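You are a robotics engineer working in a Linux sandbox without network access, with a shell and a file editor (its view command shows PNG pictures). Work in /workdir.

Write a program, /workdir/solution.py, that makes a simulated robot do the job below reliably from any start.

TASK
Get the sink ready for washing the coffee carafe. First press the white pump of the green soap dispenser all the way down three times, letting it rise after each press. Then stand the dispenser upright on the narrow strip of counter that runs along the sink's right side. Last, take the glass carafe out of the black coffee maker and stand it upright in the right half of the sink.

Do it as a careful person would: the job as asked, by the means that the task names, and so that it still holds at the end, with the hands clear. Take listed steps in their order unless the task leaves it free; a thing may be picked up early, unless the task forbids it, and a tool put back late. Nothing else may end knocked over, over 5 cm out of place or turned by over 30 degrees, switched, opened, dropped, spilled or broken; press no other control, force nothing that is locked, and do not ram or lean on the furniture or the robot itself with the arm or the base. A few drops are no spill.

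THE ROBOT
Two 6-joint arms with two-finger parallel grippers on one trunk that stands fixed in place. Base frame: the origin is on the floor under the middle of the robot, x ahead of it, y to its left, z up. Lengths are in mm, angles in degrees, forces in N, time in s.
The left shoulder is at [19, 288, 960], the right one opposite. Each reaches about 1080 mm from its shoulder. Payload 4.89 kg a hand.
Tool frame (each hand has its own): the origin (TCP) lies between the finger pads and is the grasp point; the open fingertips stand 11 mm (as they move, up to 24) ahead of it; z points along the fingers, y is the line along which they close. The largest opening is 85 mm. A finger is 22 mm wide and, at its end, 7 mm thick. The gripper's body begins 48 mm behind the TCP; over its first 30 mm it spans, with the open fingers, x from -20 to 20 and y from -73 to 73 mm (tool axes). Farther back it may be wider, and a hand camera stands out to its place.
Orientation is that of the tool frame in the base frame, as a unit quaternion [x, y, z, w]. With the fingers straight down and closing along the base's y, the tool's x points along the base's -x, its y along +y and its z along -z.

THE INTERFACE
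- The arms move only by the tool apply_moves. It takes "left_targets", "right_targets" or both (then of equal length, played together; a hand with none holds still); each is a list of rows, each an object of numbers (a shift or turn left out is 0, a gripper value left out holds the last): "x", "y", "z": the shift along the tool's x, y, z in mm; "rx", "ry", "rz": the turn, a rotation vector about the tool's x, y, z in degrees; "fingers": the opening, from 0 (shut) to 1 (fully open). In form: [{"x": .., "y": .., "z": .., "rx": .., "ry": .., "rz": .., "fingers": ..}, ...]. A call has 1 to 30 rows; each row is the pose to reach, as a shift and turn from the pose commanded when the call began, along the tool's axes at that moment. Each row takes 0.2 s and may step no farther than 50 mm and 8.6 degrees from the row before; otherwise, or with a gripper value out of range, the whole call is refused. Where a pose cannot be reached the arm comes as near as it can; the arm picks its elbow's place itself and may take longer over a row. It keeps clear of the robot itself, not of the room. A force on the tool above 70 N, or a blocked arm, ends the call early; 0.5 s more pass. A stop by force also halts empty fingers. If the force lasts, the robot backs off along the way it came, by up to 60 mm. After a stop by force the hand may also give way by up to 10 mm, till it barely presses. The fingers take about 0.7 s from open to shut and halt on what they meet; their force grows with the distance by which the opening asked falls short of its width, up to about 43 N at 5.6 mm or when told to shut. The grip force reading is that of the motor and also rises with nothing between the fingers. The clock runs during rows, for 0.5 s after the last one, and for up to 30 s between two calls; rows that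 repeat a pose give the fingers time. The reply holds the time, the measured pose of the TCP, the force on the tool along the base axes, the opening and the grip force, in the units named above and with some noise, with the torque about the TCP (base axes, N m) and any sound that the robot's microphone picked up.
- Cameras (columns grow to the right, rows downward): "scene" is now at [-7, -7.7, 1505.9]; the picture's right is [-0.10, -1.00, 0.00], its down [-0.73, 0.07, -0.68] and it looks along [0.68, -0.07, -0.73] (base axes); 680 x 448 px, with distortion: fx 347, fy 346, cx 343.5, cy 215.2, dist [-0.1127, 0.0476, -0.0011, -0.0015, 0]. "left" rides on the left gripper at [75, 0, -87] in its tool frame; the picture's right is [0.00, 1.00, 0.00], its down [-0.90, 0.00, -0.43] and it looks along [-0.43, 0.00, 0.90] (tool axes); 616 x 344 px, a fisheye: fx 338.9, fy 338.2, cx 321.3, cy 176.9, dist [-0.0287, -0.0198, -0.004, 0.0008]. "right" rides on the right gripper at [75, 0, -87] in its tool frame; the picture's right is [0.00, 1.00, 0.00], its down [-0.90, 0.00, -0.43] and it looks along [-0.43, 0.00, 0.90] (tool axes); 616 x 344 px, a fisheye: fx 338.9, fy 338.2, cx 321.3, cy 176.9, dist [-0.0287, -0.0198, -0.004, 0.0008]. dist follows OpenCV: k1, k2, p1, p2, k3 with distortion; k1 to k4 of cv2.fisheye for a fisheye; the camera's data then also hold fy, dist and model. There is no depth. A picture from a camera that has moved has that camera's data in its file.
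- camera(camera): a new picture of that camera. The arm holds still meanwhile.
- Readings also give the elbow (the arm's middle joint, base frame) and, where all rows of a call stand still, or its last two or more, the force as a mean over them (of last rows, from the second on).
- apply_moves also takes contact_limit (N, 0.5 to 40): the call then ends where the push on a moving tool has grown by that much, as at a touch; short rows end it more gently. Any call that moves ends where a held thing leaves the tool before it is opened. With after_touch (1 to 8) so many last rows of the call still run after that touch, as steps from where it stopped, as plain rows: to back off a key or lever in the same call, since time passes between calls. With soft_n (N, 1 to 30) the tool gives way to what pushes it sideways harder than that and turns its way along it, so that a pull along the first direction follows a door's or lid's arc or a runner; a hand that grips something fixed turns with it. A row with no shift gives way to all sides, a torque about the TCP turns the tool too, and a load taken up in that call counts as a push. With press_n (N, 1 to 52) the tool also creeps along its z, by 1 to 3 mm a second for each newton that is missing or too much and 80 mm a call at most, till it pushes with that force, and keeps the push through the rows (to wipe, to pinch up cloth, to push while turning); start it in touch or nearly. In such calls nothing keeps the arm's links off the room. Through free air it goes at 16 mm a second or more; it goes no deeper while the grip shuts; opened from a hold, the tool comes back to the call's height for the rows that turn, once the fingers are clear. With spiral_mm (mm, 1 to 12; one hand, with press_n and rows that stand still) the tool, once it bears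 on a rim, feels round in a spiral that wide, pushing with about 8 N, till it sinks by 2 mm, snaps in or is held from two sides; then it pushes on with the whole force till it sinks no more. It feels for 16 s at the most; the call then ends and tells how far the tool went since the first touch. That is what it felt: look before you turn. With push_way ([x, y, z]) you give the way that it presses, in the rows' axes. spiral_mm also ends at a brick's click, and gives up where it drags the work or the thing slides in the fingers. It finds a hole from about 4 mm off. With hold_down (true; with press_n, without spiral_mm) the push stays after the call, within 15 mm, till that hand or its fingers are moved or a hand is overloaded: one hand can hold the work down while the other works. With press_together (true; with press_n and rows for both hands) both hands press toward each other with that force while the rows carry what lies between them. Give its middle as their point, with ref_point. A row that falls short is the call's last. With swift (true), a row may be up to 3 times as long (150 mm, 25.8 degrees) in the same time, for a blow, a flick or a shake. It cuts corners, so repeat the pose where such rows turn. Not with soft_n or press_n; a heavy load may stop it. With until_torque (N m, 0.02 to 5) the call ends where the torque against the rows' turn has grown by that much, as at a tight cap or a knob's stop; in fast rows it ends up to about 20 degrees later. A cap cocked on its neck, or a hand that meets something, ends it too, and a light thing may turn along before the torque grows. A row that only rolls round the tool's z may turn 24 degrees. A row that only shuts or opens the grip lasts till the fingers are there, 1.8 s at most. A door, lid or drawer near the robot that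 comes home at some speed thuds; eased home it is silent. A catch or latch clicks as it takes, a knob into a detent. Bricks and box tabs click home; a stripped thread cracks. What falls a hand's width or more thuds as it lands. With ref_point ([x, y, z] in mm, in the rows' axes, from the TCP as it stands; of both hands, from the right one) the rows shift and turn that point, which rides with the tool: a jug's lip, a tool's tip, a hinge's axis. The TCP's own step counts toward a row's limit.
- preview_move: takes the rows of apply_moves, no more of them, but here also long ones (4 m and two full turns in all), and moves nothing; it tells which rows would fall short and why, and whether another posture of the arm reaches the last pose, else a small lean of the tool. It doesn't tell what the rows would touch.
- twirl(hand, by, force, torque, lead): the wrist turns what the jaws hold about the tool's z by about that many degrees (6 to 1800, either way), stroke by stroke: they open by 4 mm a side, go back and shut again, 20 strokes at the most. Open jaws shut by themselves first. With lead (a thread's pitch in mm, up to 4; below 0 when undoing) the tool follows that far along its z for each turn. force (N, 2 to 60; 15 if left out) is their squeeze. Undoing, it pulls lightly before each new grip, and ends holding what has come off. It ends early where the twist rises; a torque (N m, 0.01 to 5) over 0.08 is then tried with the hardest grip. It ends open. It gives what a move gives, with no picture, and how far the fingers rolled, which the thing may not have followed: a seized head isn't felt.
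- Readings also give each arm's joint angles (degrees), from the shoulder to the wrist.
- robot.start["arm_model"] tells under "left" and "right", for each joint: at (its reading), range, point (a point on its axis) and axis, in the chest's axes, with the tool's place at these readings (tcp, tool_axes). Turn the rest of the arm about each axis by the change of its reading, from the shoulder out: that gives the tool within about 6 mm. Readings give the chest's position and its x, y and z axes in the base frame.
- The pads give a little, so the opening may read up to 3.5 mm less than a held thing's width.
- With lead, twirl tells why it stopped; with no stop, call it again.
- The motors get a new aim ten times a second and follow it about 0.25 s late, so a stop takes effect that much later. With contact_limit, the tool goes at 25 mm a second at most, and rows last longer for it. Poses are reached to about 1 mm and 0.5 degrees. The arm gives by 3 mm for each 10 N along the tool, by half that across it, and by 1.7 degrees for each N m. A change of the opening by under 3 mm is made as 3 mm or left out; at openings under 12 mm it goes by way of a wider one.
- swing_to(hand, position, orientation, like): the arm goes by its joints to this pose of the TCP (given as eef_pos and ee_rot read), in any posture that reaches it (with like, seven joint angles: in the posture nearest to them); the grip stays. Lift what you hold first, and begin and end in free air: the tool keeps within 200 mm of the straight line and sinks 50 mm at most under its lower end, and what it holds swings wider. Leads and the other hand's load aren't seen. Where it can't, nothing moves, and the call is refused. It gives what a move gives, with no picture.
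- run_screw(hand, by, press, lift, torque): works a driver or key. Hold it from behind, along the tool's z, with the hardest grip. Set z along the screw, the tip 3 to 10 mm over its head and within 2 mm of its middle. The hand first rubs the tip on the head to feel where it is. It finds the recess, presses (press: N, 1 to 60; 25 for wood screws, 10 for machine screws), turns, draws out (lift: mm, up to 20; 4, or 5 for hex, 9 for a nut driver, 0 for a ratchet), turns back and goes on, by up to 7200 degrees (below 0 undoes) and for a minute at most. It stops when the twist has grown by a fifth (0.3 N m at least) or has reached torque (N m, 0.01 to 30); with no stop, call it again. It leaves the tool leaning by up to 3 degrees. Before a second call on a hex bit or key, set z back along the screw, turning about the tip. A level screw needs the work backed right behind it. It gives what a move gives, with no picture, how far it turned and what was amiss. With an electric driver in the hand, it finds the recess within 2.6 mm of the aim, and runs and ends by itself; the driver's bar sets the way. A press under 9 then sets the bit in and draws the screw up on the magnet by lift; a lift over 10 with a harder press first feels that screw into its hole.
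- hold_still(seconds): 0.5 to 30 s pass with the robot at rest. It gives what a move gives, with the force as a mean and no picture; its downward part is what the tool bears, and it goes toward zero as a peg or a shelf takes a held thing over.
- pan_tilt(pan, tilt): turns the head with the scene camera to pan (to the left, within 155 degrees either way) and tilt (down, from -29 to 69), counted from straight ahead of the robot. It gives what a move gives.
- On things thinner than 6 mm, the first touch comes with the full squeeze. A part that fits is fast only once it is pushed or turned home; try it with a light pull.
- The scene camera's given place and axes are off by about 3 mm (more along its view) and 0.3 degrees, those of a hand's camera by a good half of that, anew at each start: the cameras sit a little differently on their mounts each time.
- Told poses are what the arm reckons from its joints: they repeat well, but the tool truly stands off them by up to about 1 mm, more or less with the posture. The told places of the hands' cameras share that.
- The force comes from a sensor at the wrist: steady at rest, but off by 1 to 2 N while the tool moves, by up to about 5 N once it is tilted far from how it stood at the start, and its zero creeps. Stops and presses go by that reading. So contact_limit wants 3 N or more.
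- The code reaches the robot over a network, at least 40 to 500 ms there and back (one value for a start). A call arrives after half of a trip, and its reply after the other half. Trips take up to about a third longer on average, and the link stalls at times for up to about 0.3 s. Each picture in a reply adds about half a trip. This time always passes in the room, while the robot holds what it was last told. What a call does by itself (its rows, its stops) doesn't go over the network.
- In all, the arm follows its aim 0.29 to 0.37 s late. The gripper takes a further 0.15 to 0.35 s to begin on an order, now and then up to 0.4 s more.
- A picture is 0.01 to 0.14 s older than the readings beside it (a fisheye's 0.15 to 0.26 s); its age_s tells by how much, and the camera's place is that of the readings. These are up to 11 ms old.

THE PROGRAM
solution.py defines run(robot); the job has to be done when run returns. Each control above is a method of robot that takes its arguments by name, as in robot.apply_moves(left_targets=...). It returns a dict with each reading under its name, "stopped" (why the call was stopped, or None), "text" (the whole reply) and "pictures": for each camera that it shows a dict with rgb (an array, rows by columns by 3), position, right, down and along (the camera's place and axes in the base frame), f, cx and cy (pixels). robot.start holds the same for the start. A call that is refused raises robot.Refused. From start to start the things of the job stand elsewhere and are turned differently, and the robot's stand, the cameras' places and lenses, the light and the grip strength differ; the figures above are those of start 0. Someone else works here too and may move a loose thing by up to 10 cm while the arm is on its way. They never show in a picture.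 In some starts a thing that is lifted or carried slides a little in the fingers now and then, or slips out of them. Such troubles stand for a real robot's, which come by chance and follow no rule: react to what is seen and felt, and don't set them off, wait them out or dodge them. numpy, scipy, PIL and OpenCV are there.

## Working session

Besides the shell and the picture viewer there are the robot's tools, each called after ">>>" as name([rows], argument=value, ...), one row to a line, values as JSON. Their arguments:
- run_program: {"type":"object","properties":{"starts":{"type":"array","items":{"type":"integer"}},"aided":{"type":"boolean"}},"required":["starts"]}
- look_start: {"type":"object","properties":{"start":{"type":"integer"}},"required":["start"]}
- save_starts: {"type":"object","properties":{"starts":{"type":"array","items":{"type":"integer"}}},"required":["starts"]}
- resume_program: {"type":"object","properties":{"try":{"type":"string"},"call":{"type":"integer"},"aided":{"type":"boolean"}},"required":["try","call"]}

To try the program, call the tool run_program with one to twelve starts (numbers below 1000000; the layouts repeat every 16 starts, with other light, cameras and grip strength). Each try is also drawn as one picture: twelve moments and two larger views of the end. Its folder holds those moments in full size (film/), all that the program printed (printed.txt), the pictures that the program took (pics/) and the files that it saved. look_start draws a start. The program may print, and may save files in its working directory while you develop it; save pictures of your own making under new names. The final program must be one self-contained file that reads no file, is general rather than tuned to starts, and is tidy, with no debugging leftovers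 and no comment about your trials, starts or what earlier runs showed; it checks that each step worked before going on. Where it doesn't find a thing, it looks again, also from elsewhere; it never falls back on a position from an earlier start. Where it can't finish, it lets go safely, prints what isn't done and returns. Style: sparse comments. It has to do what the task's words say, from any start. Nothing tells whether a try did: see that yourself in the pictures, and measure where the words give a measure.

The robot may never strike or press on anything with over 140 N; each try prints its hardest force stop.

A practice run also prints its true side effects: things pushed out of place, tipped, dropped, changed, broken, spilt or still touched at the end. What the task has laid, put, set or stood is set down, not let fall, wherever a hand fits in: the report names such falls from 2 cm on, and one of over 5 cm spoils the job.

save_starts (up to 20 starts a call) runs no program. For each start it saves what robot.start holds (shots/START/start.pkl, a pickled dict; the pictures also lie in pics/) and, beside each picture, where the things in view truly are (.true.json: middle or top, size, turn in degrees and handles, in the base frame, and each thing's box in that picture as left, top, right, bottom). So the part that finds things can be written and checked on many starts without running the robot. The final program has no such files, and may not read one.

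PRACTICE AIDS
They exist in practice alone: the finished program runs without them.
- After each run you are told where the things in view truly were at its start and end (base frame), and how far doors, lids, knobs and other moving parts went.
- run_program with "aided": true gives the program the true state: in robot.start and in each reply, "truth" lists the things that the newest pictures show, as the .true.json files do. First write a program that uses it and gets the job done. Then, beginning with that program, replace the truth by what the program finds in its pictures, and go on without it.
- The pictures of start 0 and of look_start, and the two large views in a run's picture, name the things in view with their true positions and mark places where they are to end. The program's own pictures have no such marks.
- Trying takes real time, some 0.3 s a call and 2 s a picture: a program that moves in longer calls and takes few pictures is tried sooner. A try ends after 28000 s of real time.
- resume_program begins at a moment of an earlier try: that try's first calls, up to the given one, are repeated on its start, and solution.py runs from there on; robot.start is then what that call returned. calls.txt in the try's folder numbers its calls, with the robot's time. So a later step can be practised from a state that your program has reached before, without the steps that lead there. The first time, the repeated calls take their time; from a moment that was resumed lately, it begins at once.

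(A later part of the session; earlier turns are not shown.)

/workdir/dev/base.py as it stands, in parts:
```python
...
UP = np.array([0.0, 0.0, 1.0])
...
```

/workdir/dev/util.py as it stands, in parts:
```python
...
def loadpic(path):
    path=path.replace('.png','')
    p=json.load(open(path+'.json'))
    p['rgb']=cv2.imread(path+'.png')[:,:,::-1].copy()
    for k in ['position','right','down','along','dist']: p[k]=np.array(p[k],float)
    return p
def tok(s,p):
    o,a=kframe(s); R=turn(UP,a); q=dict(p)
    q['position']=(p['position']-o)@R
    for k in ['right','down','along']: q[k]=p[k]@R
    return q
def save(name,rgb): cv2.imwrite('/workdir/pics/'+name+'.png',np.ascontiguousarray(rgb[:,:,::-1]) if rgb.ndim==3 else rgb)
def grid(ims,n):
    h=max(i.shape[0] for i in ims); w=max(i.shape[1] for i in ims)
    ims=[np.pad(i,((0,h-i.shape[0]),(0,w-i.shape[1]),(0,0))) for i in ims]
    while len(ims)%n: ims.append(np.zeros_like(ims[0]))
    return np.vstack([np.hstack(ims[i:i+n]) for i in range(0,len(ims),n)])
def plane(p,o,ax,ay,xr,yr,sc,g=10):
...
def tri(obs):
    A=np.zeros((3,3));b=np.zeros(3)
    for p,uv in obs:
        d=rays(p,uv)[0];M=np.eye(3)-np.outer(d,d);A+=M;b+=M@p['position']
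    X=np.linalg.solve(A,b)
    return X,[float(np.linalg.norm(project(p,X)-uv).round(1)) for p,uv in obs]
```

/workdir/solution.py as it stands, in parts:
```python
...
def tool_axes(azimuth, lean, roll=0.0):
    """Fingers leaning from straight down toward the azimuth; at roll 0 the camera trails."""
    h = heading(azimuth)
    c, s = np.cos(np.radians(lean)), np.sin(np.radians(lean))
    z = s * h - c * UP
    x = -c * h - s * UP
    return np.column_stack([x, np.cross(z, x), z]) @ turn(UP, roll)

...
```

View /workdir/pics/o.png

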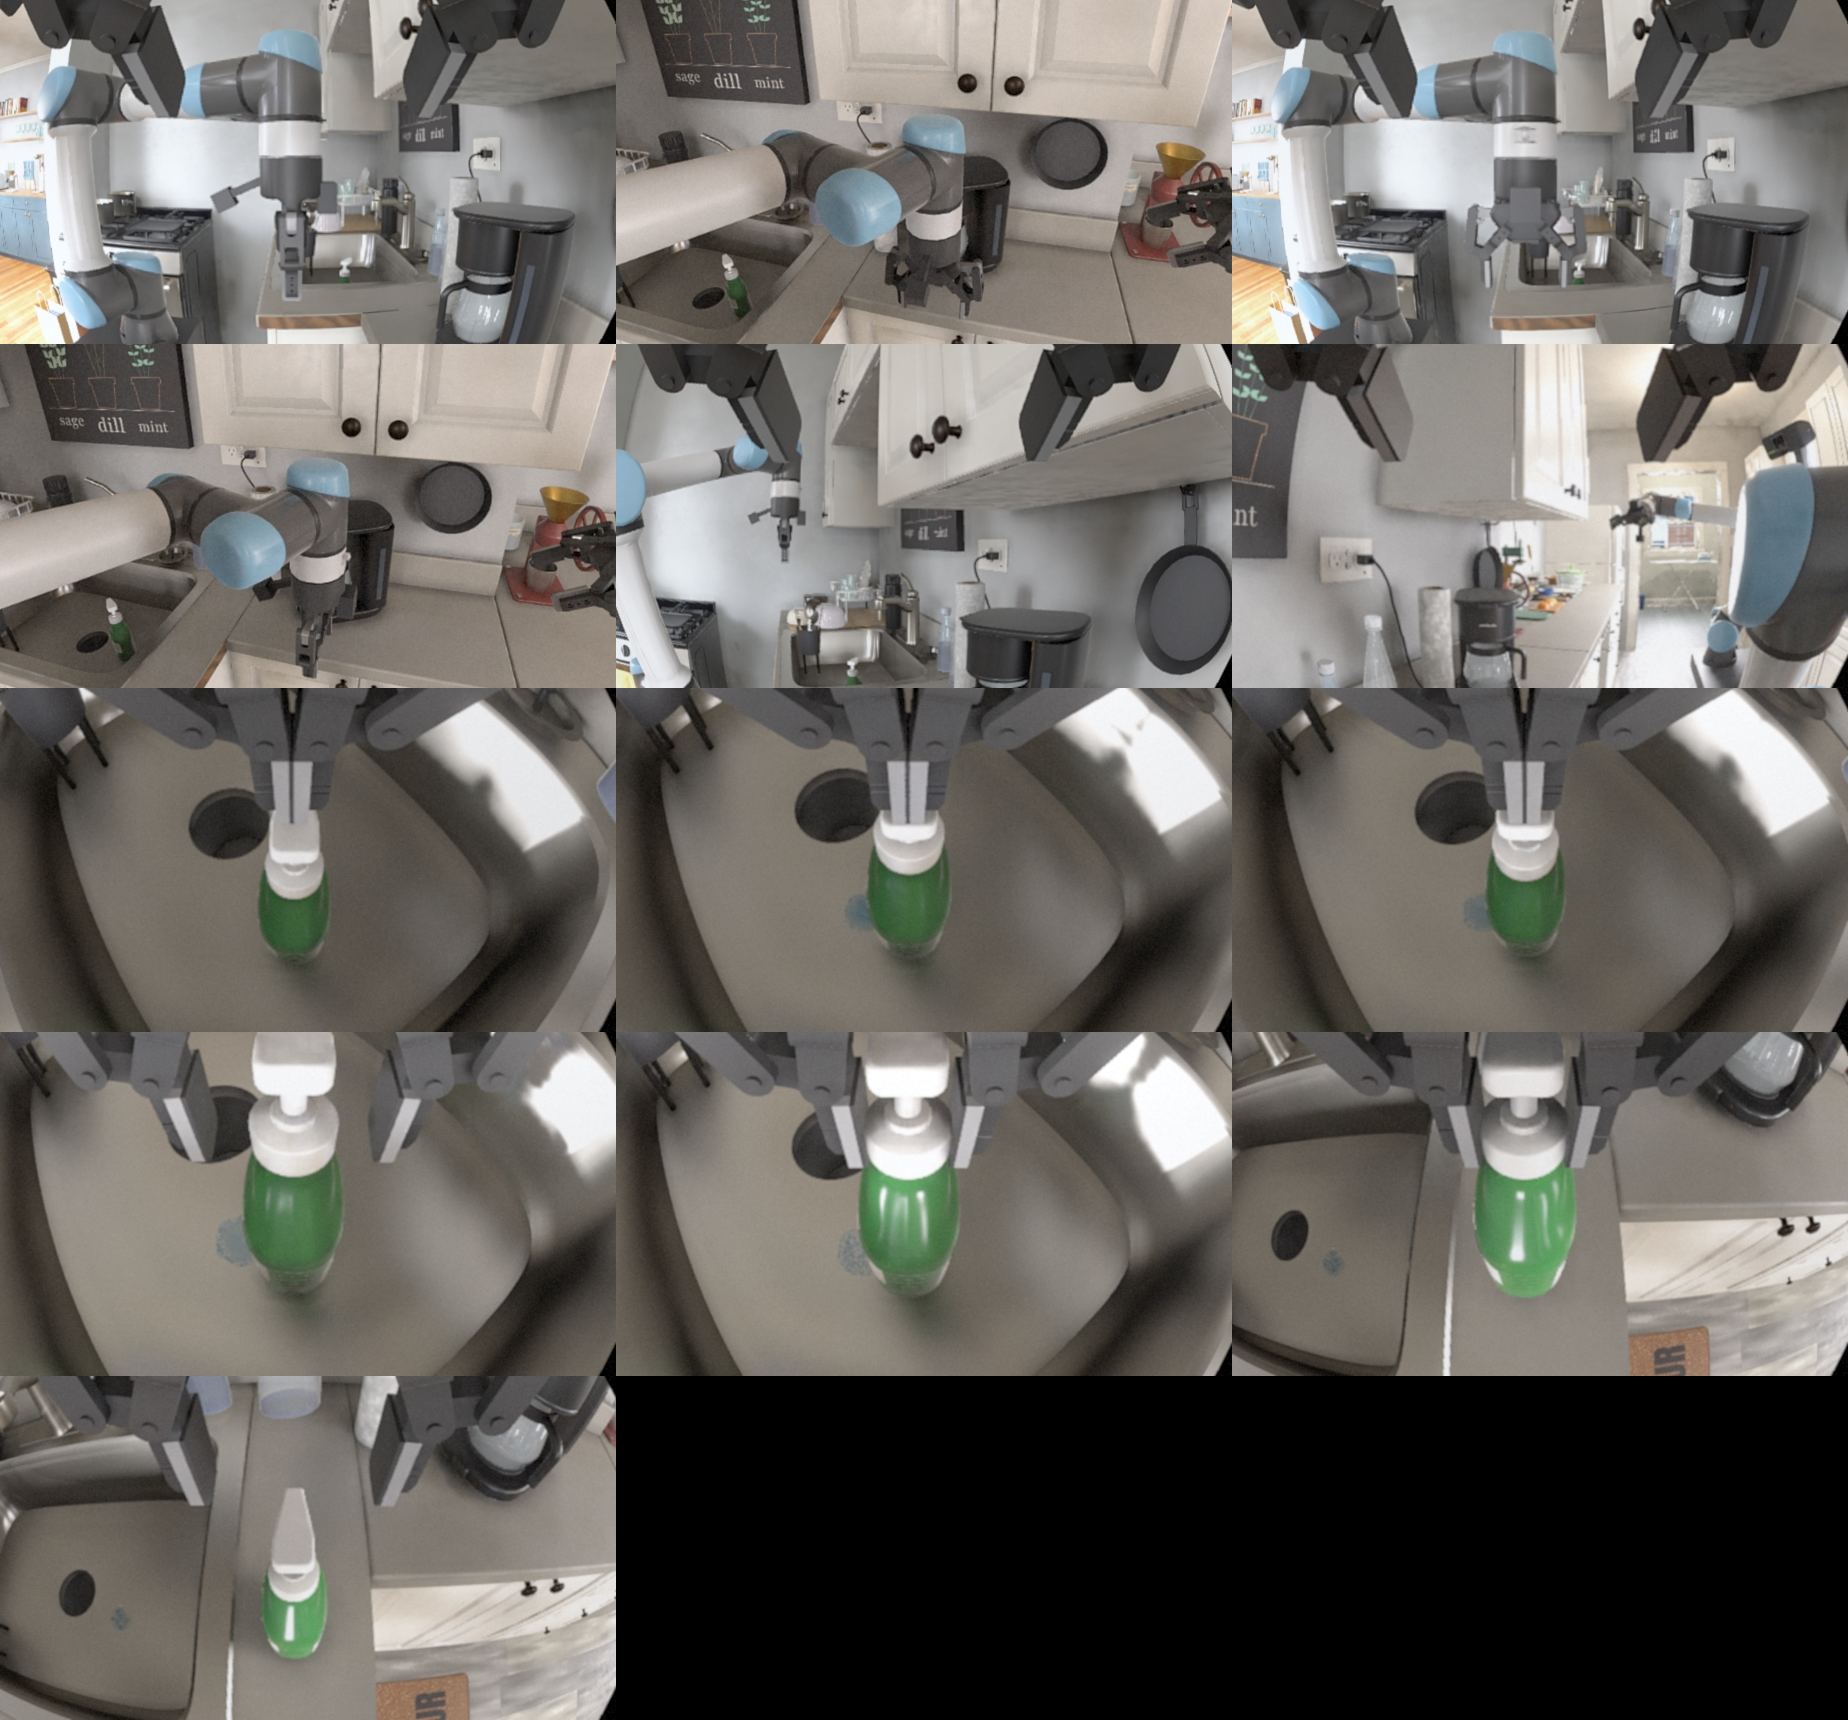

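```bash
cd /workdir/dev; python3 - <<'E'
from util import *
np.set_printoptions(precision=0,suppress=True)
B=lambda n:loadpic(glob.glob(f'/workdir/runs/004_start2/pics/{n:03d}_*.png')[0])
P=lambda n:tok(2,B(n))
X=np.array([1.,0,0])
a=plane(B(5),[420,130,1100],X,UP,(-150,100),(-30,340),2)
b=plane(B(10),[420,130,1100],X,UP,(-150,100),(-30,340),2)
save('o',grid([a,b],2))
f=lambda n,x,y,c,r:(P(n),np.array([615-(x-616*c),343-(y-344*r)],float))
print('cab corner',tri([f(16,880,505,1,1),f(19,1528,502,2,1)]))
print('knob',tri([f(16,917,447,1,1),f(19,1566,490,2,1),(P(8),np.array([967-616+32,83+50.]))]))
print('knob2',tri([f(16,940,430,1,1),(P(8),np.array([1013-616+32,86+50.]))]))
print('cab corner',tri([f(16,880,505,1,1),f(19,1528,502,2,1),(P(8),np.array([821-616+32,92+50.]))]))
print('left cab',tri([f(16,828,526,1,1),f(5,321,130,0,0)]))
print('head',B(8)['position'])
E
```

```text
cab corner (array([  54.,  -98., 1362.]), [1.9, 2.3])
knob (array([  42., -347., 1412.]), [6.3, 3.1, 2.7])
knob2 (array([  32., -421., 1413.]), [1.0, 0.7])
cab corner (array([  55.,  -89., 1367.]), [0.5, 6.2, 6.0])
left cab (array([ -23.,  222., 1329.]), [4.2, 4.1])
head [   3.   24. 1539.]
```

View /workdir/pics/o.png

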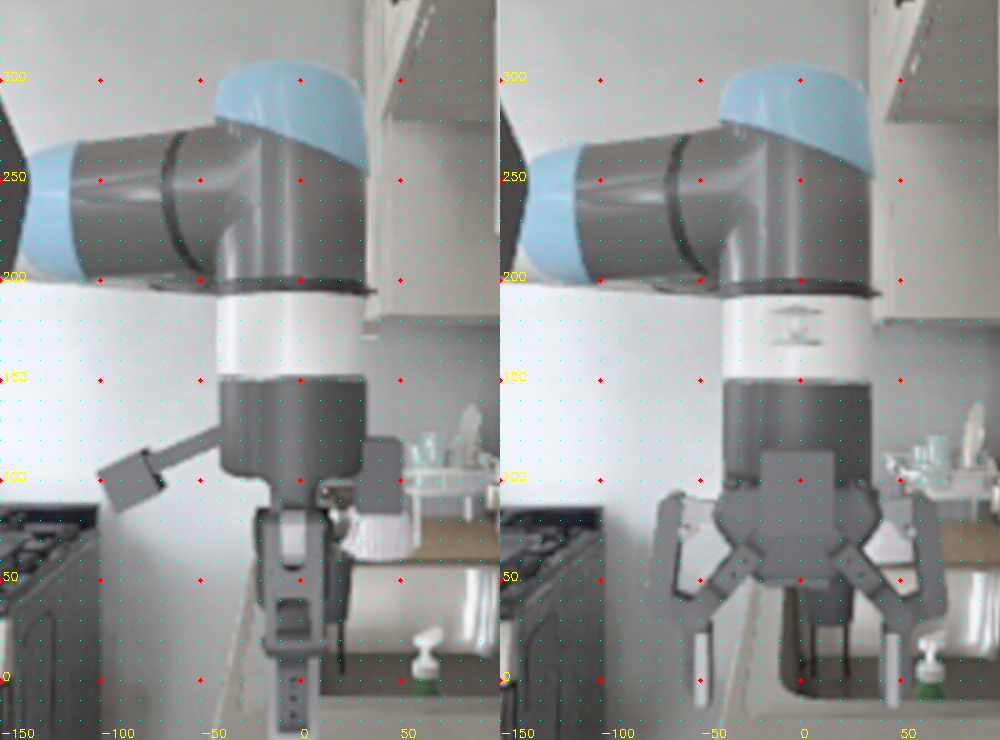

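```bash
cd /workdir/dev
cat > p1_geom.py <<'E'
"""Pump the soap three times, stand the dispenser beside the sink, stand the carafe in the sink.

Lengths are in mm and angles in degrees. A pose is a 4x4 matrix in the base frame.
"""
import itertools

import cv2
import numpy as np
from scipy.spatial.transform import Rotation

UP = np.array([0.0, 0.0, 1.0])


# ---------------------------------------------------------------- poses

def pose(at=(0, 0, 0), turn=(0, 0, 0)):
    """Poses from places and rotation vectors."""
    at, turn = np.broadcast_arrays(np.asarray(at, float), np.asarray(turn, float))
    T = np.zeros(at.shape[:-1] + (4, 4))
    axes = Rotation.from_rotvec(np.radians(turn).reshape(-1, 3)).as_matrix()
    T[..., :3, :3] = axes.reshape(at.shape[:-1] + (3, 3))
    T[..., :3, 3] = at
    T[..., 3, 3] = 1
    return T


def vec(x, y, z):
    return np.stack(np.broadcast_arrays(x, y, z), -1).astype(float)


def upright(x, y, z, yaw=0.0):
    return pose(vec(x, y, z), vec(0, 0, yaw))


def leaning(azimuth, lean, roll=0.0):
    """Fingers leaning from straight down toward the azimuth; at roll 0 the camera trails."""
    return (pose(turn=vec(0, 0, azimuth)) @ pose(turn=vec(0, 180 - np.asarray(lean), 0))
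            @ pose(turn=vec(0, 0, roll)))


def place(T):
    return T[..., :3, 3]


def yaw_of(T):
    return np.degrees(np.arctan2(T[..., 1, 0], T[..., 0, 0]))


def tilt_of(T):
    return np.degrees(np.arccos(np.clip(T[..., 2, 2], -1, 1)))


def turn_of(T):
    turn = Rotation.from_matrix(T[..., :3, :3].reshape(-1, 3, 3)).as_rotvec(degrees=True)
    return turn.reshape(T.shape[:-2] + (3,))


def inverse(T):
    return np.linalg.inv(T)


def carry(T, points):
    return np.asarray(points, float) @ np.swapaxes(T[..., :3, :3], -1, -2) + T[..., None, :3, 3]


def raised(T, height):
    return pose(vec(0, 0, height)) @ T


def backed(T, distance):
    return T @ pose(vec(0, 0, -np.asarray(distance)))


def between(A, B, fractions):
    D = inverse(A) @ B
    f = np.asarray(fractions, float)[:, None]
    return A[..., None, :, :] @ pose(place(D)[..., None, :] * f, turn_of(D)[..., None, :] * f)


def norm(v):
    return np.sqrt(np.einsum("...i,...i", v, v))


def dot(a, b):
    return np.einsum("...i,...i", a, b)


def apart(A, B):
    D = inverse(A) @ B
    return norm(place(D)), norm(turn_of(D))


def grid(*ranges):
    return np.array(list(itertools.product(*ranges)), float).T


def ring(rx, ry, z, n=24):
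    a = np.linspace(0, 2 * np.pi, n, endpoint=False)
    return vec(rx * np.cos(a), ry * np.sin(a), z)

E
cat > p2_plan.py <<'E'

# ---------------------------------------------------------------- arm and room models

SIDE = {"left": 1.0, "right": -1.0}
JOINT_RANGE = np.array([[-110, 100], [-60, 105], [6, 150], [-20, 215], [22, 158], [-170, 170]])
HAND_CAMERA = pose((75, 0, -87), (0, -25.4, 0))

# Kitchen frame: origin under the middle of the strip, x toward the wall, y to the left.
COUNTER, SINK_FLOOR, HOT_PLATE = 910.0, 760.0, 942.0
BASIN_MIDDLE, BASIN_HALF = np.array([58.0, 379.0]), np.array([193.0, 289.0])
KEEP_OUT = [
    ((350, -3000, 0), (900, 3000, 2500)),      # wall
    ((25, -3000, 1355), (400, -90, 2500)),     # wall cupboards
    ((20, 680, 1320), (400, 3000, 2500)),
    ((208, -148, 900), (400, -72, 1210)),      # things along the back
    ((250, -80, 900), (400, 160, 1170)),
    ((270, 360, 900), (400, 700, 1175)),
    ((-130, 545, 700), (20, 700, 1035)),       # cutlery holder and dishes
    ((-190, 690, 900), (400, 1200, 1050)),
    ((90, 690, 900), (400, 1200, 1280)),
]
SPOUT = [((300, 400, 1070), (172, 343, 1092), 22), ((168, 341, 1066), (168, 341, 1090), 22)]


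def balls(points, radius):
    points = np.asarray(points, float).reshape(-1, 3)
    return np.column_stack([points, np.full(len(points), float(radius))])


DISPENSER_BALLS = np.vstack([balls(grid((-16, 16), [0], (24, 50, 80)).T, 25),
                             balls([0, 0, 120], 17), balls(vec([0, 16, 30], 0, 156), 13)])
CARAFE_BALLS = np.vstack([balls(ring(30, 30, 18, 7), 18), balls(ring(32, 32, 48, 7), 23),
                          balls(ring(30, 30, 93, 7), 18), balls(vec(92, 0, [35, 65, 97]), 9)])


def fingertip(opening):
    return 24.0 - 13.0 * (opening / 85.0) ** 2.2


def hand_balls(opening):
    y, tip = opening / 2, fingertip(opening)
    finger = np.array([[0, y + 1, tip - 11, 11], [0, y + 5, tip - 30, 12], [0, y + 12, tip - 50, 19],
                       [0, y / 2 + 33, -62, 19], [0, 52, -80, 19], [0, 17, -68, 22]])
    return np.vstack([finger, finger * [1, -1, 1, 1],
                      balls(vec(0, 0, np.arange(-120, -280, -30)), 41),
                      balls(vec([81, -40, -40], 0, [-99, -90, -108]), 20), balls([56, 0, -115], 12)])


def solve_arm(hand, T):
    """Joint angles for tool poses, how far each lies inside its range, and balls round the links."""
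    mirror = np.array([1, SIDE[hand], 1])
    foot = np.array([60.0, 420.0, 960.0])
    x, z = T[..., :3, 0] * mirror, T[..., :3, 2] * mirror
    wrist = place(T) * mirror - 242 * z - foot
    span = np.maximum(np.hypot(wrist[..., 0], wrist[..., 1]), 140)
    swing = np.arctan2(wrist[..., 1], wrist[..., 0]) + np.arcsin(134 / span)
    out, side = vec(np.cos(swing), np.sin(swing), 0), vec(-np.sin(swing), np.cos(swing), 0)
    link = np.cross(z, side)
    sine = norm(link) + 1e-9
    link = link / sine[..., None]
    knuckle = wrist - 100 * link
    r, h = dot(knuckle, out), knuckle[..., 2]
    cosine = (r * r + h * h - 425 ** 2 - 392 ** 2) / (2 * 425 * 392)
    bend = np.arccos(np.clip(cosine, -1, 1))
    lift = np.arctan2(r, h) - np.arctan2(392 * np.sin(bend), 425 + 392 * np.cos(bend))
    pitch = np.arctan2(-link[..., 2], dot(link, out))
    q = np.degrees(np.stack([-swing, lift, bend, lift + bend - pitch, np.arctan2(sine, -dot(z, side)),
                             np.arctan2(dot(np.cross(link, x), z), -dot(link, x))], -1))
    slack = np.minimum(q - JOINT_RANGE[:, 0], JOINT_RANGE[:, 1] - q).min(-1)
    slack = slack - 200 * np.maximum(cosine - 1, 0)
    elbow = 425 * (np.sin(lift)[..., None] * out + np.cos(lift)[..., None] * UP)
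    forearm_end = knuckle + 127 * side
    limbs = [(knuckle - 20 * link, wrist - 35 * link, 3, 43), (knuckle + 40 * side, forearm_end + 20 * side, 4, 43),
             (elbow - 7 * side, forearm_end, 8, 47), (elbow - 150 * side, elbow - 15 * side, 3, 64),
             (-138 * side, elbow - 138 * side, 6, 62)]
    centres = [a + (b - a) * f for a, b, n, _ in limbs for f in np.linspace(0, 1, n)]
    radii = np.array([radius for _, _, n, radius in limbs for _ in range(n)], float)
    return q, slack, (np.stack(centres, -2) + foot) * mirror, radii


def arm_balls(hand, T, opening):
    _, _, centres, radii = solve_arm(hand, T)
    own = hand_balls(opening)
    return np.column_stack([np.vstack([carry(T, own[:, :3]), centres]), np.r_[own[:, 3], radii]])


def corner_gap(*gaps):
    outside = np.sqrt(sum(np.maximum(g, 0) ** 2 for g in gaps))
    return outside + np.minimum(np.maximum.reduce(gaps), 0)


def box_gap(P, low, high):
    return corner_gap(*(np.maximum(low[i] - P[..., i], P[..., i] - high[i]) for i in range(3)))


def rod_gap(P, a, b, radius):
    a, d = np.asarray(a, P.dtype), np.subtract(b, a).astype(P.dtype)
    f = np.clip((P - a) @ d / (d @ d), 0, 1)
    return norm(P - a - f[..., None] * d) - radius


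def basin_gap(P):
    """Level distance of kitchen points from the basin's walls, positive inside."""
    d = np.abs(P[..., :2] - BASIN_MIDDLE.astype(P.dtype)) - (BASIN_HALF - 55).astype(P.dtype)
    return 55 - corner_gap(d[..., 0], d[..., 1]) - 0.14 * np.clip(COUNTER - P[..., 2], 0, 150)


def kitchen_gap(P):
    x, y, z = P[..., 0], P[..., 1], P[..., 2]
    beside = np.minimum(corner_gap(-187 - x, -84 - y), 38 - x)
    gap = corner_gap(np.maximum(beside, basin_gap(P)), z - COUNTER - 3)
    gap = np.minimum(gap, z - SINK_FLOOR)
    for low, high in KEEP_OUT:
        gap = np.minimum(gap, box_gap(P, low, high))
    for rod in SPOUT:
        gap = np.minimum(gap, rod_gap(P, *rod))
    return gap


def machine_gap(P):
    """The coffee maker's frame lies under the hot plate's middle, x to its front."""
    x, y, z = P[..., 0], P[..., 1], P[..., 2]
    plan = corner_gap(np.maximum(x - 15, -80 - x), np.abs(y) - 13) - 62
    gap = corner_gap(plan, np.maximum(np.minimum(z - 32, 160 - z), z - 262))
    return np.minimum(gap, box_gap(P, (-142, -75, 0), (-62, 75, 250)))


class Room:
    """What an arm has to keep clear of."""

    def __init__(self):
        self.kitchen = None
        self.machine = None
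        self.things = {}

    def gap(self, P, ignore=()):
        P = P.astype(np.float32)
        gap = rod_gap(P, (-40, 0, 700), (-40, 0, 1540), 95)
        for frame, distance in ((self.kitchen, kitchen_gap), (self.machine, machine_gap)):
            if frame is not None:
                gap = np.minimum(gap, distance(carry(inverse(frame), P).astype(np.float32)))
        for name, solid in self.things.items():
            if name not in ignore:
                centres = solid[:, :3].astype(np.float32)
                squares = dot(P, P)[..., None] - 2 * P @ centres.T + dot(centres, centres)
                gap = np.minimum(gap, (np.sqrt(np.abs(squares)) - solid[:, 3].astype(np.float32)).min(-1))
        return gap

    def put(self, name, T, solid):
        self.things[name] = np.column_stack([carry(T, solid[:, :3]), solid[:, 3]])

    def clearance(self, hand, T, opening, load=None, ignore=()):
        """For tool poses: the arm's least gap to the room, and the joints' slack."""
        _, slack, centres, radii = solve_arm(hand, T)
        own = hand_balls(opening) if load is None else np.vstack([hand_balls(opening), load])
        gap = np.full(slack.shape, -100.0)
        live = slack > -25
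        P = np.concatenate([carry(T[live], own[:, :3]), centres[live]], -2)
        gap[live] = (self.gap(P, (hand, *ignore)) - np.r_[own[:, 3], radii]).min(-1, initial=500)
        return gap, slack

    def merit(self, hand, poses, opening, load=None, ignore=(), enough=30):
        """Above zero where all of the poses can be taken; higher is roomier."""
        worst = np.inf
        for T in poses:
            gap, slack = self.clearance(hand, T, opening, load, ignore)
            worst = np.minimum(worst, np.minimum(np.minimum(gap, 1.5 * slack), enough))
        return worst

    def route(self, hand, start, goal, opening, load=None, ignore=(), drop=None):
        """Tool poses from start to goal round the room's things, or None. The tool turns
        only about the vertical on the way if start and goal allow that."""
        rng = np.random.default_rng(0)
        steps = np.linspace(0, 1, 9)[1:]
        straight = between(start, goal, [0.25, 0.5, 0.75])

        def paths(offsets):
            vias = pose(turn=vec(0, 0, offsets[..., 3])) @ straight
            vias[..., :3, 3] = place(straight) + offsets[..., :3]
            first, last = (np.broadcast_to(T, (len(vias), 1, 4, 4)) for T in (start, goal))
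            return np.concatenate([first, vias, last], 1)

        def rate(corners, fractions):
            T = between(corners[:, :-1], corners[:, 1:], fractions).reshape(len(corners), -1, 4, 4)
            gap, slack = self.clearance(hand, T, opening, load, ignore)
            roll = solve_arm(hand, np.concatenate([corners[:, :1], T], 1))[0][..., 5]
            wraps = np.abs(np.diff(roll, axis=1)).max(1) > 120
            distance, angle = apart(corners[:, :-1], corners[:, 1:])
            tight = np.maximum(45 - gap, 0) ** 2 / 4 + np.maximum(8 - slack, 0) ** 2 * 3
            tight += 60 * np.maximum(6 - gap, 0) + (drop(T) if drop else 0)
            leg = np.hypot(distance, 3 * angle)
            cost = (tight.reshape(*leg.shape, -1).mean(-1) * (leg + 30)).sum(1) / 60 + leg.sum(1)
            return cost + 1e5 * wraps, (gap.min(1) > 0) & (slack.min(1) > -4) & ~wraps

        best = np.zeros((3, 4))
        spread = np.array([70, 70, 70, 25.0])
        for attempt in range(3):
            for scale in (1.5, 1.0, 0.7, 0.5, 0.35, 0.25, 0.15, 0.1):
                noise = rng.normal(size=(60, 3, 4)) * (rng.random((60, 3, 1)) < 0.6)
                noise += rng.normal(size=(60, 1, 4)) * (rng.random((60, 1, 4)) < 0.4)
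                offsets = np.concatenate([best[None], best + noise * spread * scale])
                best = offsets[rate(paths(offsets), steps)[0].argmin()]
            corners = paths(best[None])
            if rate(corners, np.linspace(0, 1, 25)[1:])[1][0]:
                return list(corners[0, 1:])
            spread = spread * [1.3, 1.3, 1.3, 2.5]
        return None


# ---------------------------------------------------------------- grips

PUMP_TOP, PUMP_TRAVEL = 165.0, 13.0
COLLAR_WIDTH, HANDLE_WIDTH = 30.0, 13.0
HEAD_OUTLINE = np.array([(-10, 9), (-7, 11), (4, 11), (22, 8.5), (39, 5.5)])


def collar_grips():
    """Tool poses in the dispenser's frame, their lean, and the gap they leave to pump and shoulder."""
    azimuth, lean, roll, back = grid(range(0, 360, 10), range(0, 61, 5), (0, 180), (0, 5))
    keep = (lean >= 40) | (back == 0)
    azimuth, lean, roll, back = azimuth[keep], lean[keep], roll[keep], back[keep]
    tip = fingertip(COLLAR_WIDTH)
    behind = back + 11 * np.maximum(1 - lean / 30, 0)
    corner = vec(-behind * np.cos(np.radians(azimuth)), -behind * np.sin(np.radians(azimuth)), 116)
    G = pose(corner) @ leaning(azimuth, lean) @ pose((-11, 0, -tip)) @ pose(turn=vec(0, 0, roll))
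    x = np.linspace(-10, 39, 15)
    y = np.interp(x, *HEAD_OUTLINE.T)
    head = np.vstack([vec(x, s * y, z) for s in (1, -1) for z in (154, 160, 165)] + [[37, 0, 148]])
    P = np.abs(carry(inverse(G), head)) * [1, 1, 0] + carry(inverse(G), head) * UP
    side = COLLAR_WIDTH / 2 - P[..., 1]
    pads = corner_gap(P[..., 0] - 11, side, P[..., 2] - tip)
    links = corner_gap(P[..., 0] - 19, side, P[..., 2] - tip + 38)
    palm = corner_gap(P[..., 0] - 20, P[..., 2] + 46)
    fit = np.minimum(np.minimum(pads, links), palm).min(-1) - 0.2 * back
    return G[fit > -1], lean[fit > -1], fit[fit > -1]


def handle_grips():
    """Tool poses in the carafe's frame (x toward the handle) and their lean."""
    azimuth, lean, roll = grid((180,), range(25, 61, 5), (0, 180))
    return pose((92, 0, 72)) @ leaning(azimuth, lean, roll) @ pose((0, 0, -5)), lean


def pump_touches():
    """Tool poses, seen from the point that the shut fingers' lowest edge touches, and their lean."""
    azimuth, lean, roll = grid(range(0, 360, 15), range(0, 56, 5), (0, 180))
    edge = np.where(lean > 0, 11.0, 0.0)
    return leaning(azimuth, lean) @ pose(vec(-edge, 0, -fingertip(0))) @ pose(turn=vec(0, 0, roll)), lean

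E
cat > plantest.py <<'E'
import sys,time
exec(open('p1_geom.py').read()+open('p2_plan.py').read())
np.set_printoptions(precision=0,suppress=True,linewidth=200)
def room_for(u,v,h):
    r=Room(); r.kitchen=inverse(upright(u,v,0,h)); r.machine=r.kitchen@upright(219,-280,910,118); return r
stands=[(u,v,h) for h in (0,45) for u in (-530,-580,-630) for v in (-415,-465,-515)]
if __name__=='__main__':
    print(solve_arm('left',pose([447.0,158.4,1203.5],[0,180,0]))[:2],solve_arm('right',pose([386.1,35.6,1256.8],[0,180,0]))[:2])
    G,lean,fit=collar_grips()
    az=np.round(np.degrees(np.arctan2(-G[:,0,1],G[:,1,1])))*-1
    for l in range(0,61,5): print(l,sorted(set((int(-a)%360,round(f)) for a,f in zip(az[lean==l],fit[lean==l]) if 0<=-a%360<=90)))
    H,hl=handle_grips()
    for st in stands:
        r=room_for(*st); C=r.kitchen@upright(220.5,-279,942,183)
        out=[]
        for hand in SIDE:
            m=r.merit(hand,[C@H,backed(C@H,60)],40)
            res=[]
            for du in (-100,100):
                r.put('d',r.kitchen@upright(du,0,910,0),DISPENSER_BALLS)
                x,y,yaw=grid((0,30,60,90,120),(200,225,250),range(90,300,10))
                S=r.kitchen@upright(x,y,760,yaw)
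                ms=np.array([r.merit(hand,[S@g,raised(S@g,90),raised(S@g,180)],35).max() for g in H])
                t=np.minimum(m,ms); k=t.argmax(); res.append((int(t[k]),int(hl[k]),int(k%2)))
            out.append((hand,int(m.max()),res))
        print(st,out)
E
time python3 plantest.py
```

```text
(array([17., -5., 86., 81., 90., 17.]), np.float64(54.66435840478042)) (array([41., 10., 63., 72., 90., 41.]), np.float64(56.63279355939934))
0 [(0, 4), (10, 3), (20, 0)]
5 [(0, 4), (10, 3), (20, -1), (20, 0)]
10 [(0, 4), (10, 3), (20, 0)]
15 [(0, 4), (10, 3), (20, 1)]
20 [(0, 4), (10, 3), (20, 1), (30, -1)]
25 [(0, 4), (10, 3), (20, 2), (30, -1)]
30 [(0, 4), (10, 3), (20, 2), (30, 1)]
35 [(0, 4), (10, 3), (20, 2), (30, 2), (40, 0), (50, 0)]
40 [(0, 3), (0, 4), (10, 2), (10, 3), (20, 2), (30, 2), (40, 2), (40, 4), (50, 1), (50, 3), (60, 0), (60, 2), (70, 1), (80, -1)]
45 [(0, 4), (0, 5), (10, 2), (10, 3), (10, 4), (20, 3), (20, 4), (30, 3), (30, 5), (40, 4), (40, 6), (50, 4), (50, 5), (60, 3), (60, 5), (70, 1), (70, 4), (80, 0), (80, 3), (90, 1)]
50 [(0, 5), (0, 6), (10, 2), (10, 3), (10, 5), (10, 6), (20, 4), (20, 6), (30, 5), (30, 7), (40, 6), (40, 8), (50, 6), (50, 7), (60, 5), (60, 7), (70, 4), (70, 6), (80, 1), (80, 3), (80, 5), (90, 1), (90, 3)]
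55 [(0, 5), (0, 6), (0, 7), (0, 8), (10, 2), (10, 3), (10, 6), (10, 7), (20, 6), (20, 8), (30, 7), (30, 9), (40, 8), (40, 9), (50, 8), (50, 9), (60, 7), (60, 8), (70, 6), (70, 8), (80, 1), (80, 2), (80, 5), (80, 7), (90, 4), (90, 6)]
60 [(0, 6), (0, 8), (0, 9), (10, 2), (10, 3), (10, 8), (10, 9), (20, 8), (20, 10), (30, 9), (30, 11), (40, 10), (40, 11), (50, 9), (50, 11), (60, 9), (60, 10), (70, -1), (70, 1), (70, 8), (70, 10), (80, 3), (80, 4), (80, 7), (80, 9), (90, 6), (90, 7)]
(-530, -415, 0) [('left', 30, [(30, 50, 0), (30, 50, 0)]), ('right', 30, [(-39, 45, 0), (-39, 45, 0)])]
(-530, -465, 0) [('left', 30, [(30, 50, 0), (30, 50, 0)]), ('right', 30, [(-79, 55, 1), (-79, 55, 1)])]
(-530, -515, 0) [('left', 30, [(30, 50, 0), (30, 50, 0)]), ('right', 30, [(-100, 55, 0), (-100, 55, 0)])]
(-580, -415, 0) [('left', 30, [(30, 50, 0), (30, 50, 0)]), ('right', 30, [(-51, 55, 0), (-51, 55, 0)])]
(-580, -465, 0) [('left', 30, [(30, 50, 0), (30, 50, 0)]), ('right', 30, [(-100, 45, 0), (-100, 45, 0)])]
(-580, -515, 0) [('left', 30, [(30, 50, 0), (30, 50, 0)]), ('right', 30, [(-117, 60, 0), (-117, 60, 0)])]
(-630, -415, 0) [('left', 30, [(30, 50, 0), (30, 50, 0)]), ('right', 30, [(-63, 55, 0), (-63, 55, 0)])]
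(-630, -465, 0) [('left', 30, [(30, 50, 0), (30, 50, 0)]), ('right', 30, [(-100, 55, 0), (-100, 55, 0)])]
(-630, -515, 0) [('left', 30, [(30, 50, 0), (30, 50, 0)]), ('right', 30, [(-153, 60, 0), (-153, 60, 0)])]
(-530, -415, 45) [('left', 28, [(28, 45, 0), (28, 45, 0)]), ('right', 29, [(3, 30, 0), (13, 40, 0)])]
(-530, -465, 45) [('left', 30, [(29, 45, 0), (29, 45, 0)]), ('right', 30, [(-9, 25, 0), (13, 40, 0)])]
(-530, -515, 45) [('left', 30, [(27, 45, 0), (27, 45, 0)]), ('right', 30, [(-25, 25, 0), (-4, 40, 0)])]
(-580, -415, 45) [('left', 30, [(29, 45, 0), (29, 45, 0)]), ('right', 30, [(3, 30, 0), (12, 35, 0)])]
(-580, -465, 45) [('left', 30, [(25, 45, 0), (25, 45, 0)]), ('right', 30, [(-13, 30, 0), (10, 40, 0)])]
(-580, -515, 45) [('left', 30, [(20, 40, 0), (20, 40, 0)]), ('right', 30, [(-25, 35, 1), (-4, 40, 0)])]
(-630, -415, 45) [('left', 30, [(17, 50, 0), (17, 50, 0)]), ('right', 30, [(0, 30, 0), (12, 35, 0)])]
(-630, -465, 45) [('left', 30, [(17, 40, 0), (17, 40, 0)]), ('right', 30, [(-17, 25, 0), (10, 35, 0)])]
(-630, -515, 45) [('left', 30, [(10, 40, 0), (10, 40, 0)]), ('right', 30, [(-25, 35, 1), (-4, 40, 1)])]
real	0m12.128s
user	0m12.146s
sys	0m0.092s
```

```bash
cd /workdir/dev; cat > p4_aided.py <<'E'

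class Trouble(Exception):
    pass

ROW = ("x", "y", "z", "rx", "ry", "rz")

class Job:
    def __init__(self, robot):
        self.robot, self.now, self.room = robot, robot.start, Room()
        self.known = {}
        self.note(robot.start)

    def note(self, r):
        for t in r.get("truth", []): self.known[t["name"]] = t

    def tool(self, hand):
        turn = Rotation.from_quat(self.now[hand + "_ee_rot"]).as_rotvec(degrees=True)
        return pose(self.now[hand + "_eef_pos"], turn)

    def opening(self, hand):
        return self.now[hand + "_opening"]

    def force(self, hand):
        return np.array(self.now.get(hand + "_mean force", self.now[hand + "_force"]))

    def send(self, hand, poses, opening=None, **options):
        D = inverse(self.tool(hand)) @ np.array(poses)
        rows = [dict(zip(ROW, map(float, row))) for row in np.column_stack([place(D), turn_of(D)])]
        if opening is not None:
            for row in rows:
                row["fingers"] = float(np.clip(opening / 85, 0, 1))
        self.now = self.robot.apply_moves(**{hand + "_targets": rows}, **options)
        self.note(self.now)
        if self.now["stopped"]: print("   stop", self.now["stopped"][:100])
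        extra = [l for l in self.now["text"].split("\n") if not l.startswith(("left", "right", "t:", "chest", "head", "stopped"))]
        if extra: print("   text", extra)
        return not self.now["stopped"]

    def follow(self, hand, corners, step=40.0, opening=None, rest=0, **options):
        corners = np.array([self.tool(hand), *corners])
        distance, angle = apart(corners[:-1], corners[1:])
        marks = np.r_[0, np.cumsum(np.maximum(distance, angle * 6) + 1e-6)]
        done, stride, poses = 0.0, 0.0, []
        while done < marks[-1]:
            stride = min(stride + 8, step, max(np.sqrt(16 * (marks[-1] - done)) - 4, 2))
            done = min(done + stride, marks[-1])
            leg = min(np.searchsorted(marks, done), len(marks) - 1) - 1
            poses.append(between(corners[leg], corners[leg + 1], [(done - marks[leg]) / (marks[leg + 1] - marks[leg])])[0])
        poses += poses[-1:] * rest
        for part in np.array_split(np.array(poses), -(-len(poses) // 30)):
            if not self.send(hand, part, opening, **options):
                return False
        return True

    def travel(self, hand, goal, load=None, ignore=(), step=40.0, drop=None):
        other = "left" if hand == "right" else "right"
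        self.room.things[other] = arm_balls(other, self.tool(other), self.opening(other))
        corners = self.room.route(hand, self.tool(hand), goal, self.opening(hand), load, ignore, drop)
        if corners is None:
            raise Trouble("no way")
        self.follow(hand, corners, step)
        d, a = apart(self.tool(hand), goal)
        if d > 4 or a > 2: print("   short", d, a)

    def grip(self, hand, opening):
        self.send(hand, [self.tool(hand)] * 3, opening)

    def snap(self, hand):
        r = self.robot.camera(camera=hand)
        self.note(r)
        LOG.append(dict(n=len(LOG), hand=hand, pic=r["pictures"][hand], truth=r.get("truth"), tool=self.tool(hand), opening=self.opening(hand), tag=self.tag))
        return r["pictures"][hand]

    def view(self, hand, target, pitch, distance, azimuths=range(-90, 91, 15)):
        az, pi, far = grid(azimuths, pitch + np.array([0, 10, 20, 30, -10]), distance * np.array([1, 1.2, 1.45]))
        T = backed(pose(target) @ leaning(az, pi), far) @ inverse(HAND_CAMERA)
        score = self.room.merit(hand, [T], 85, enough=50) - 0.4 * np.abs(pi - pitch) - 0.1 * (far - distance)
        d, a = apart(self.tool(hand), T)
        score -= 0.01 * d + 0.05 * a
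        self.travel(hand, T[score.argmax()])
        return self.snap(hand)

    def dispenser(self):
        t = self.known["soap dispenser"]
        print("   dispenser", t["centre"], t["yaw"], t["tilt"], self.known["soap dispenser pump"]["now"])
        T = upright(*t["centre"][:2], t["foot_top_z"][0], t["yaw"] + 180)
        self.room.put("dispenser", T, DISPENSER_BALLS)
        return T

    def carafe(self):
        t = self.known["coffee carafe"]
        print("   carafe", t["centre"], t["yaw"], t["tilt"], t["handles"])
        return upright(*t["centre"][:2], t["foot_top_z"][0], t["yaw"]) @ pose((-23.5, 0, 0))

    def status(self, hand, what):
        print(what, "t", self.now["t"], "F", self.force(hand), "M", self.now[hand + "_wrist_torque"], "open", self.opening(hand), self.now[hand + "_finger_force"])

    def run(self):
        room = self.room
        t = self.known["sink counter"]
        K = room.kitchen = upright(*t["top"][:2], 0, t["yaw"] + 90)
        room.machine = K @ upright(219, -280, 910, 118)
        self.tag = "start"
        x, y, z = grid((150, 220, 300, 380), (-300, -400, -500), (1150, 1250))
        T = pose(vec(x, y, z)) @ leaning(0, 0)
        m = room.merit("right", [T], 85, enough=100) - 0.05 * norm(place(T) - [300, -450, 1200])
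        self.travel("right", T[m.argmax()])
        hand = "left"
        self.tag = "survey"
        self.view(hand, carry(K, [[50, 260, 820]])[0], 20, 420)
        self.robot.camera(camera="scene")
        P, lean = pump_touches()
        for attempt in range(3):
            D = self.dispenser()
            top = pose(carry(D, [[1.5, 0, PUMP_TOP]])[0]) @ P
            m = room.merit(hand, [raised(top, -16), raised(top, 12), backed(raised(top, 12), 50)], 0, ignore=["dispenser"])
            d, a = apart(self.tool(hand), top)
            k = (m - 0.25 * lean - 0.05 * a).argmax()
            print("press lean", lean[k], "merit", m[k])
            top = top[k]
            self.travel(hand, backed(raised(top, 12), 50))
            self.grip(hand, 0)
            self.tag = "prepress"; self.snap(hand)
            if apart(D, self.dispenser())[0] < 3: break
        self.follow(hand, [raised(top, 12)], 15, rest=2)
        for i in range(3):
            self.tag = "hover"; self.snap(hand); self.dispenser()
            f0 = self.force(hand)
            self.follow(hand, [raised(top, -17)], 6, rest=2)
            for j in range(4):
                print("  press", np.round(place(self.tool(hand)) - place(top), 1), np.round(self.force(hand) - f0, 1), self.known["soap dispenser pump"]["now"])
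                if self.force(hand)[2] - f0[2] > 20: break
                self.follow(hand, [raised(self.tool(hand), -2)], rest=2)
            self.follow(hand, [raised(top, 12)], 8, rest=2)
        self.follow(hand, [backed(raised(top, 12), 50)], 20)
        self.grip(hand, 64)
        self.tag = "postpress"; self.snap(hand)
        G, lean, fit = collar_grips()
        for attempt in range(3):
            D = self.dispenser()
            m = room.merit(hand, [D @ G, backed(D @ G, 70), raised(D @ G, 25)], 64, ignore=["dispenser"])
            d, a = apart(self.tool(hand), D @ G)
            k = (m - 0.15 * lean + 4 * np.minimum(fit, 3.5) - 0.03 * a).argmax()
            print("grasp lean", lean[k], "merit", m[k], "fit", fit[k])
            g = G[k]
            self.travel(hand, backed(D @ g, 70))
            self.tag = "pregrasp"; self.snap(hand)
            if apart(D, self.dispenser())[0] < 3: break
        self.follow(hand, [D @ g], 15, rest=2)
        self.tag = "around"; self.snap(hand); self.dispenser()
        self.status(hand, "open")
        self.grip(hand, 0)
        self.status(hand, "shut")
        self.tag = "held"; self.snap(hand); self.dispenser()
        self.follow(hand, [raised(self.tool(hand), 25)], 10, rest=2)
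        self.status(hand, "lifted"); self.snap(hand); self.dispenser()
        x, yaw = grid((80, 100), range(0, 360, 10))
        S = K @ upright(x, -3, COUNTER, yaw)
        load = np.column_stack([carry(inverse(g), DISPENSER_BALLS[:, :3]), DISPENSER_BALLS[:, 3]])
        m = room.merit(hand, [S @ g, backed(S @ g, 70), raised(S @ g, 25)], 64, ignore=["dispenser"], enough=40)
        k = (m - 0.05 * apart(S, D)[1] + 0.02 * x).argmax()
        print("place merit", m[k])
        self.travel(hand, raised(S[k] @ g, 25), load, ["dispenser"], 25)
        self.send(hand, [self.tool(hand)] * 3)
        self.status(hand, "carried"); self.snap(hand); self.dispenser()
        self.follow(hand, [raised(S[k] @ g, -8)], 2.5, contact_limit=4)
        self.status(hand, "down"); print("   dz", place(self.tool(hand)) - place(S[k] @ g))
        self.grip(hand, 64)
        self.follow(hand, [backed(self.tool(hand), 70)], 15)
        self.tag = "placed"; self.snap(hand); self.dispenser()

        C = K @ upright(220.5, -279, HOT_PLATE, 183)
        self.tag = "cview"
        self.view(hand, carry(C, [[40, 0, 60]])[0], 60, 320, yaw_of(C) + 180 + np.array([-30, -15, 0, 15]))
        H, lean = handle_grips()
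        x, y, yaw = grid((0, 30, 60, 90, 120), (200, 225, 250), range(0, 360, 10))
        S = K @ upright(x, y, SINK_FLOOR, yaw)
        for attempt in range(3):
            C = self.carafe()
            m = room.merit(hand, [C @ H, backed(C @ H, 60)], 45)
            ms = np.array([room.merit(hand, [S @ g, backed(S @ g, 50), raised(S @ g, 90), raised(S @ g, 180)], 45) for g in H])
            ms = ms - 0.03 * np.hypot(x - 60, 2 * (y - 224)) - 0.02 * apart(S, C)[1]
            k = (np.minimum(m, ms.max(1)) - 0.2 * lean).argmax()
            g, j = H[k], ms[k].argmax()
            print("carafe lean", lean[k], k % 2, "merit", m[k], ms[k, j], x[j], y[j], yaw[j])
            self.travel(hand, backed(C @ g, 60))
            self.grip(hand, 45)
            self.tag = "cpre"; self.snap(hand)
            if apart(C, self.carafe())[0] < 3: break
        self.follow(hand, [C @ g], 15, rest=2)
        self.tag = "caround"; self.snap(hand); self.carafe()
        self.status(hand, "open")
        self.grip(hand, 0)
        self.status(hand, "shut")
        self.tag = "cheld"; self.snap(hand); self.carafe()
        self.follow(hand, [raised(C @ g, 7)], 3, rest=2)
        self.status(hand, "lifted"); self.snap(hand); self.carafe()
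        self.follow(hand, [C @ pose((135, 0, 7)) @ g], 12, rest=2, contact_limit=8)
        self.status(hand, "out"); self.snap(hand); self.carafe()
        load = np.column_stack([carry(inverse(g), CARAFE_BALLS[:, :3]), CARAFE_BALLS[:, 3]])
        self.travel(hand, raised(S[j] @ g, 185), load, step=25)
        self.send(hand, [self.tool(hand)] * 3)
        self.status(hand, "over"); self.snap(hand); self.carafe()
        self.follow(hand, [raised(S[j] @ g, 20)], 25, rest=2)
        self.status(hand, "low"); self.snap(hand); self.carafe()
        self.follow(hand, [raised(S[j] @ g, -10)], 2.5, contact_limit=4)
        self.status(hand, "down"); print("   dz", place(self.tool(hand)) - place(S[j] @ g))
        self.grip(hand, 45)
        self.follow(hand, [backed(self.tool(hand), 50)], 15)
        self.tag = "cplaced"; self.snap(hand)
        room.put("carafe", self.carafe(), CARAFE_BALLS)
        self.view(hand, carry(S[j], [[0, 0, 60]])[0], 30, 380)
        self.carafe()


LOG = []
def run(robot):
    import pickle
    np.set_printoptions(precision=1, suppress=True)
    try:
        Job(robot).run()
    except Trouble as e:
        print("TROUBLE", e)
    finally:
        pickle.dump(LOG, open("log.pkl", "wb"))
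E
cat p1_geom.py p2_plan.py p4_aided.py > ../solution.py
```

```text
(no output)
```

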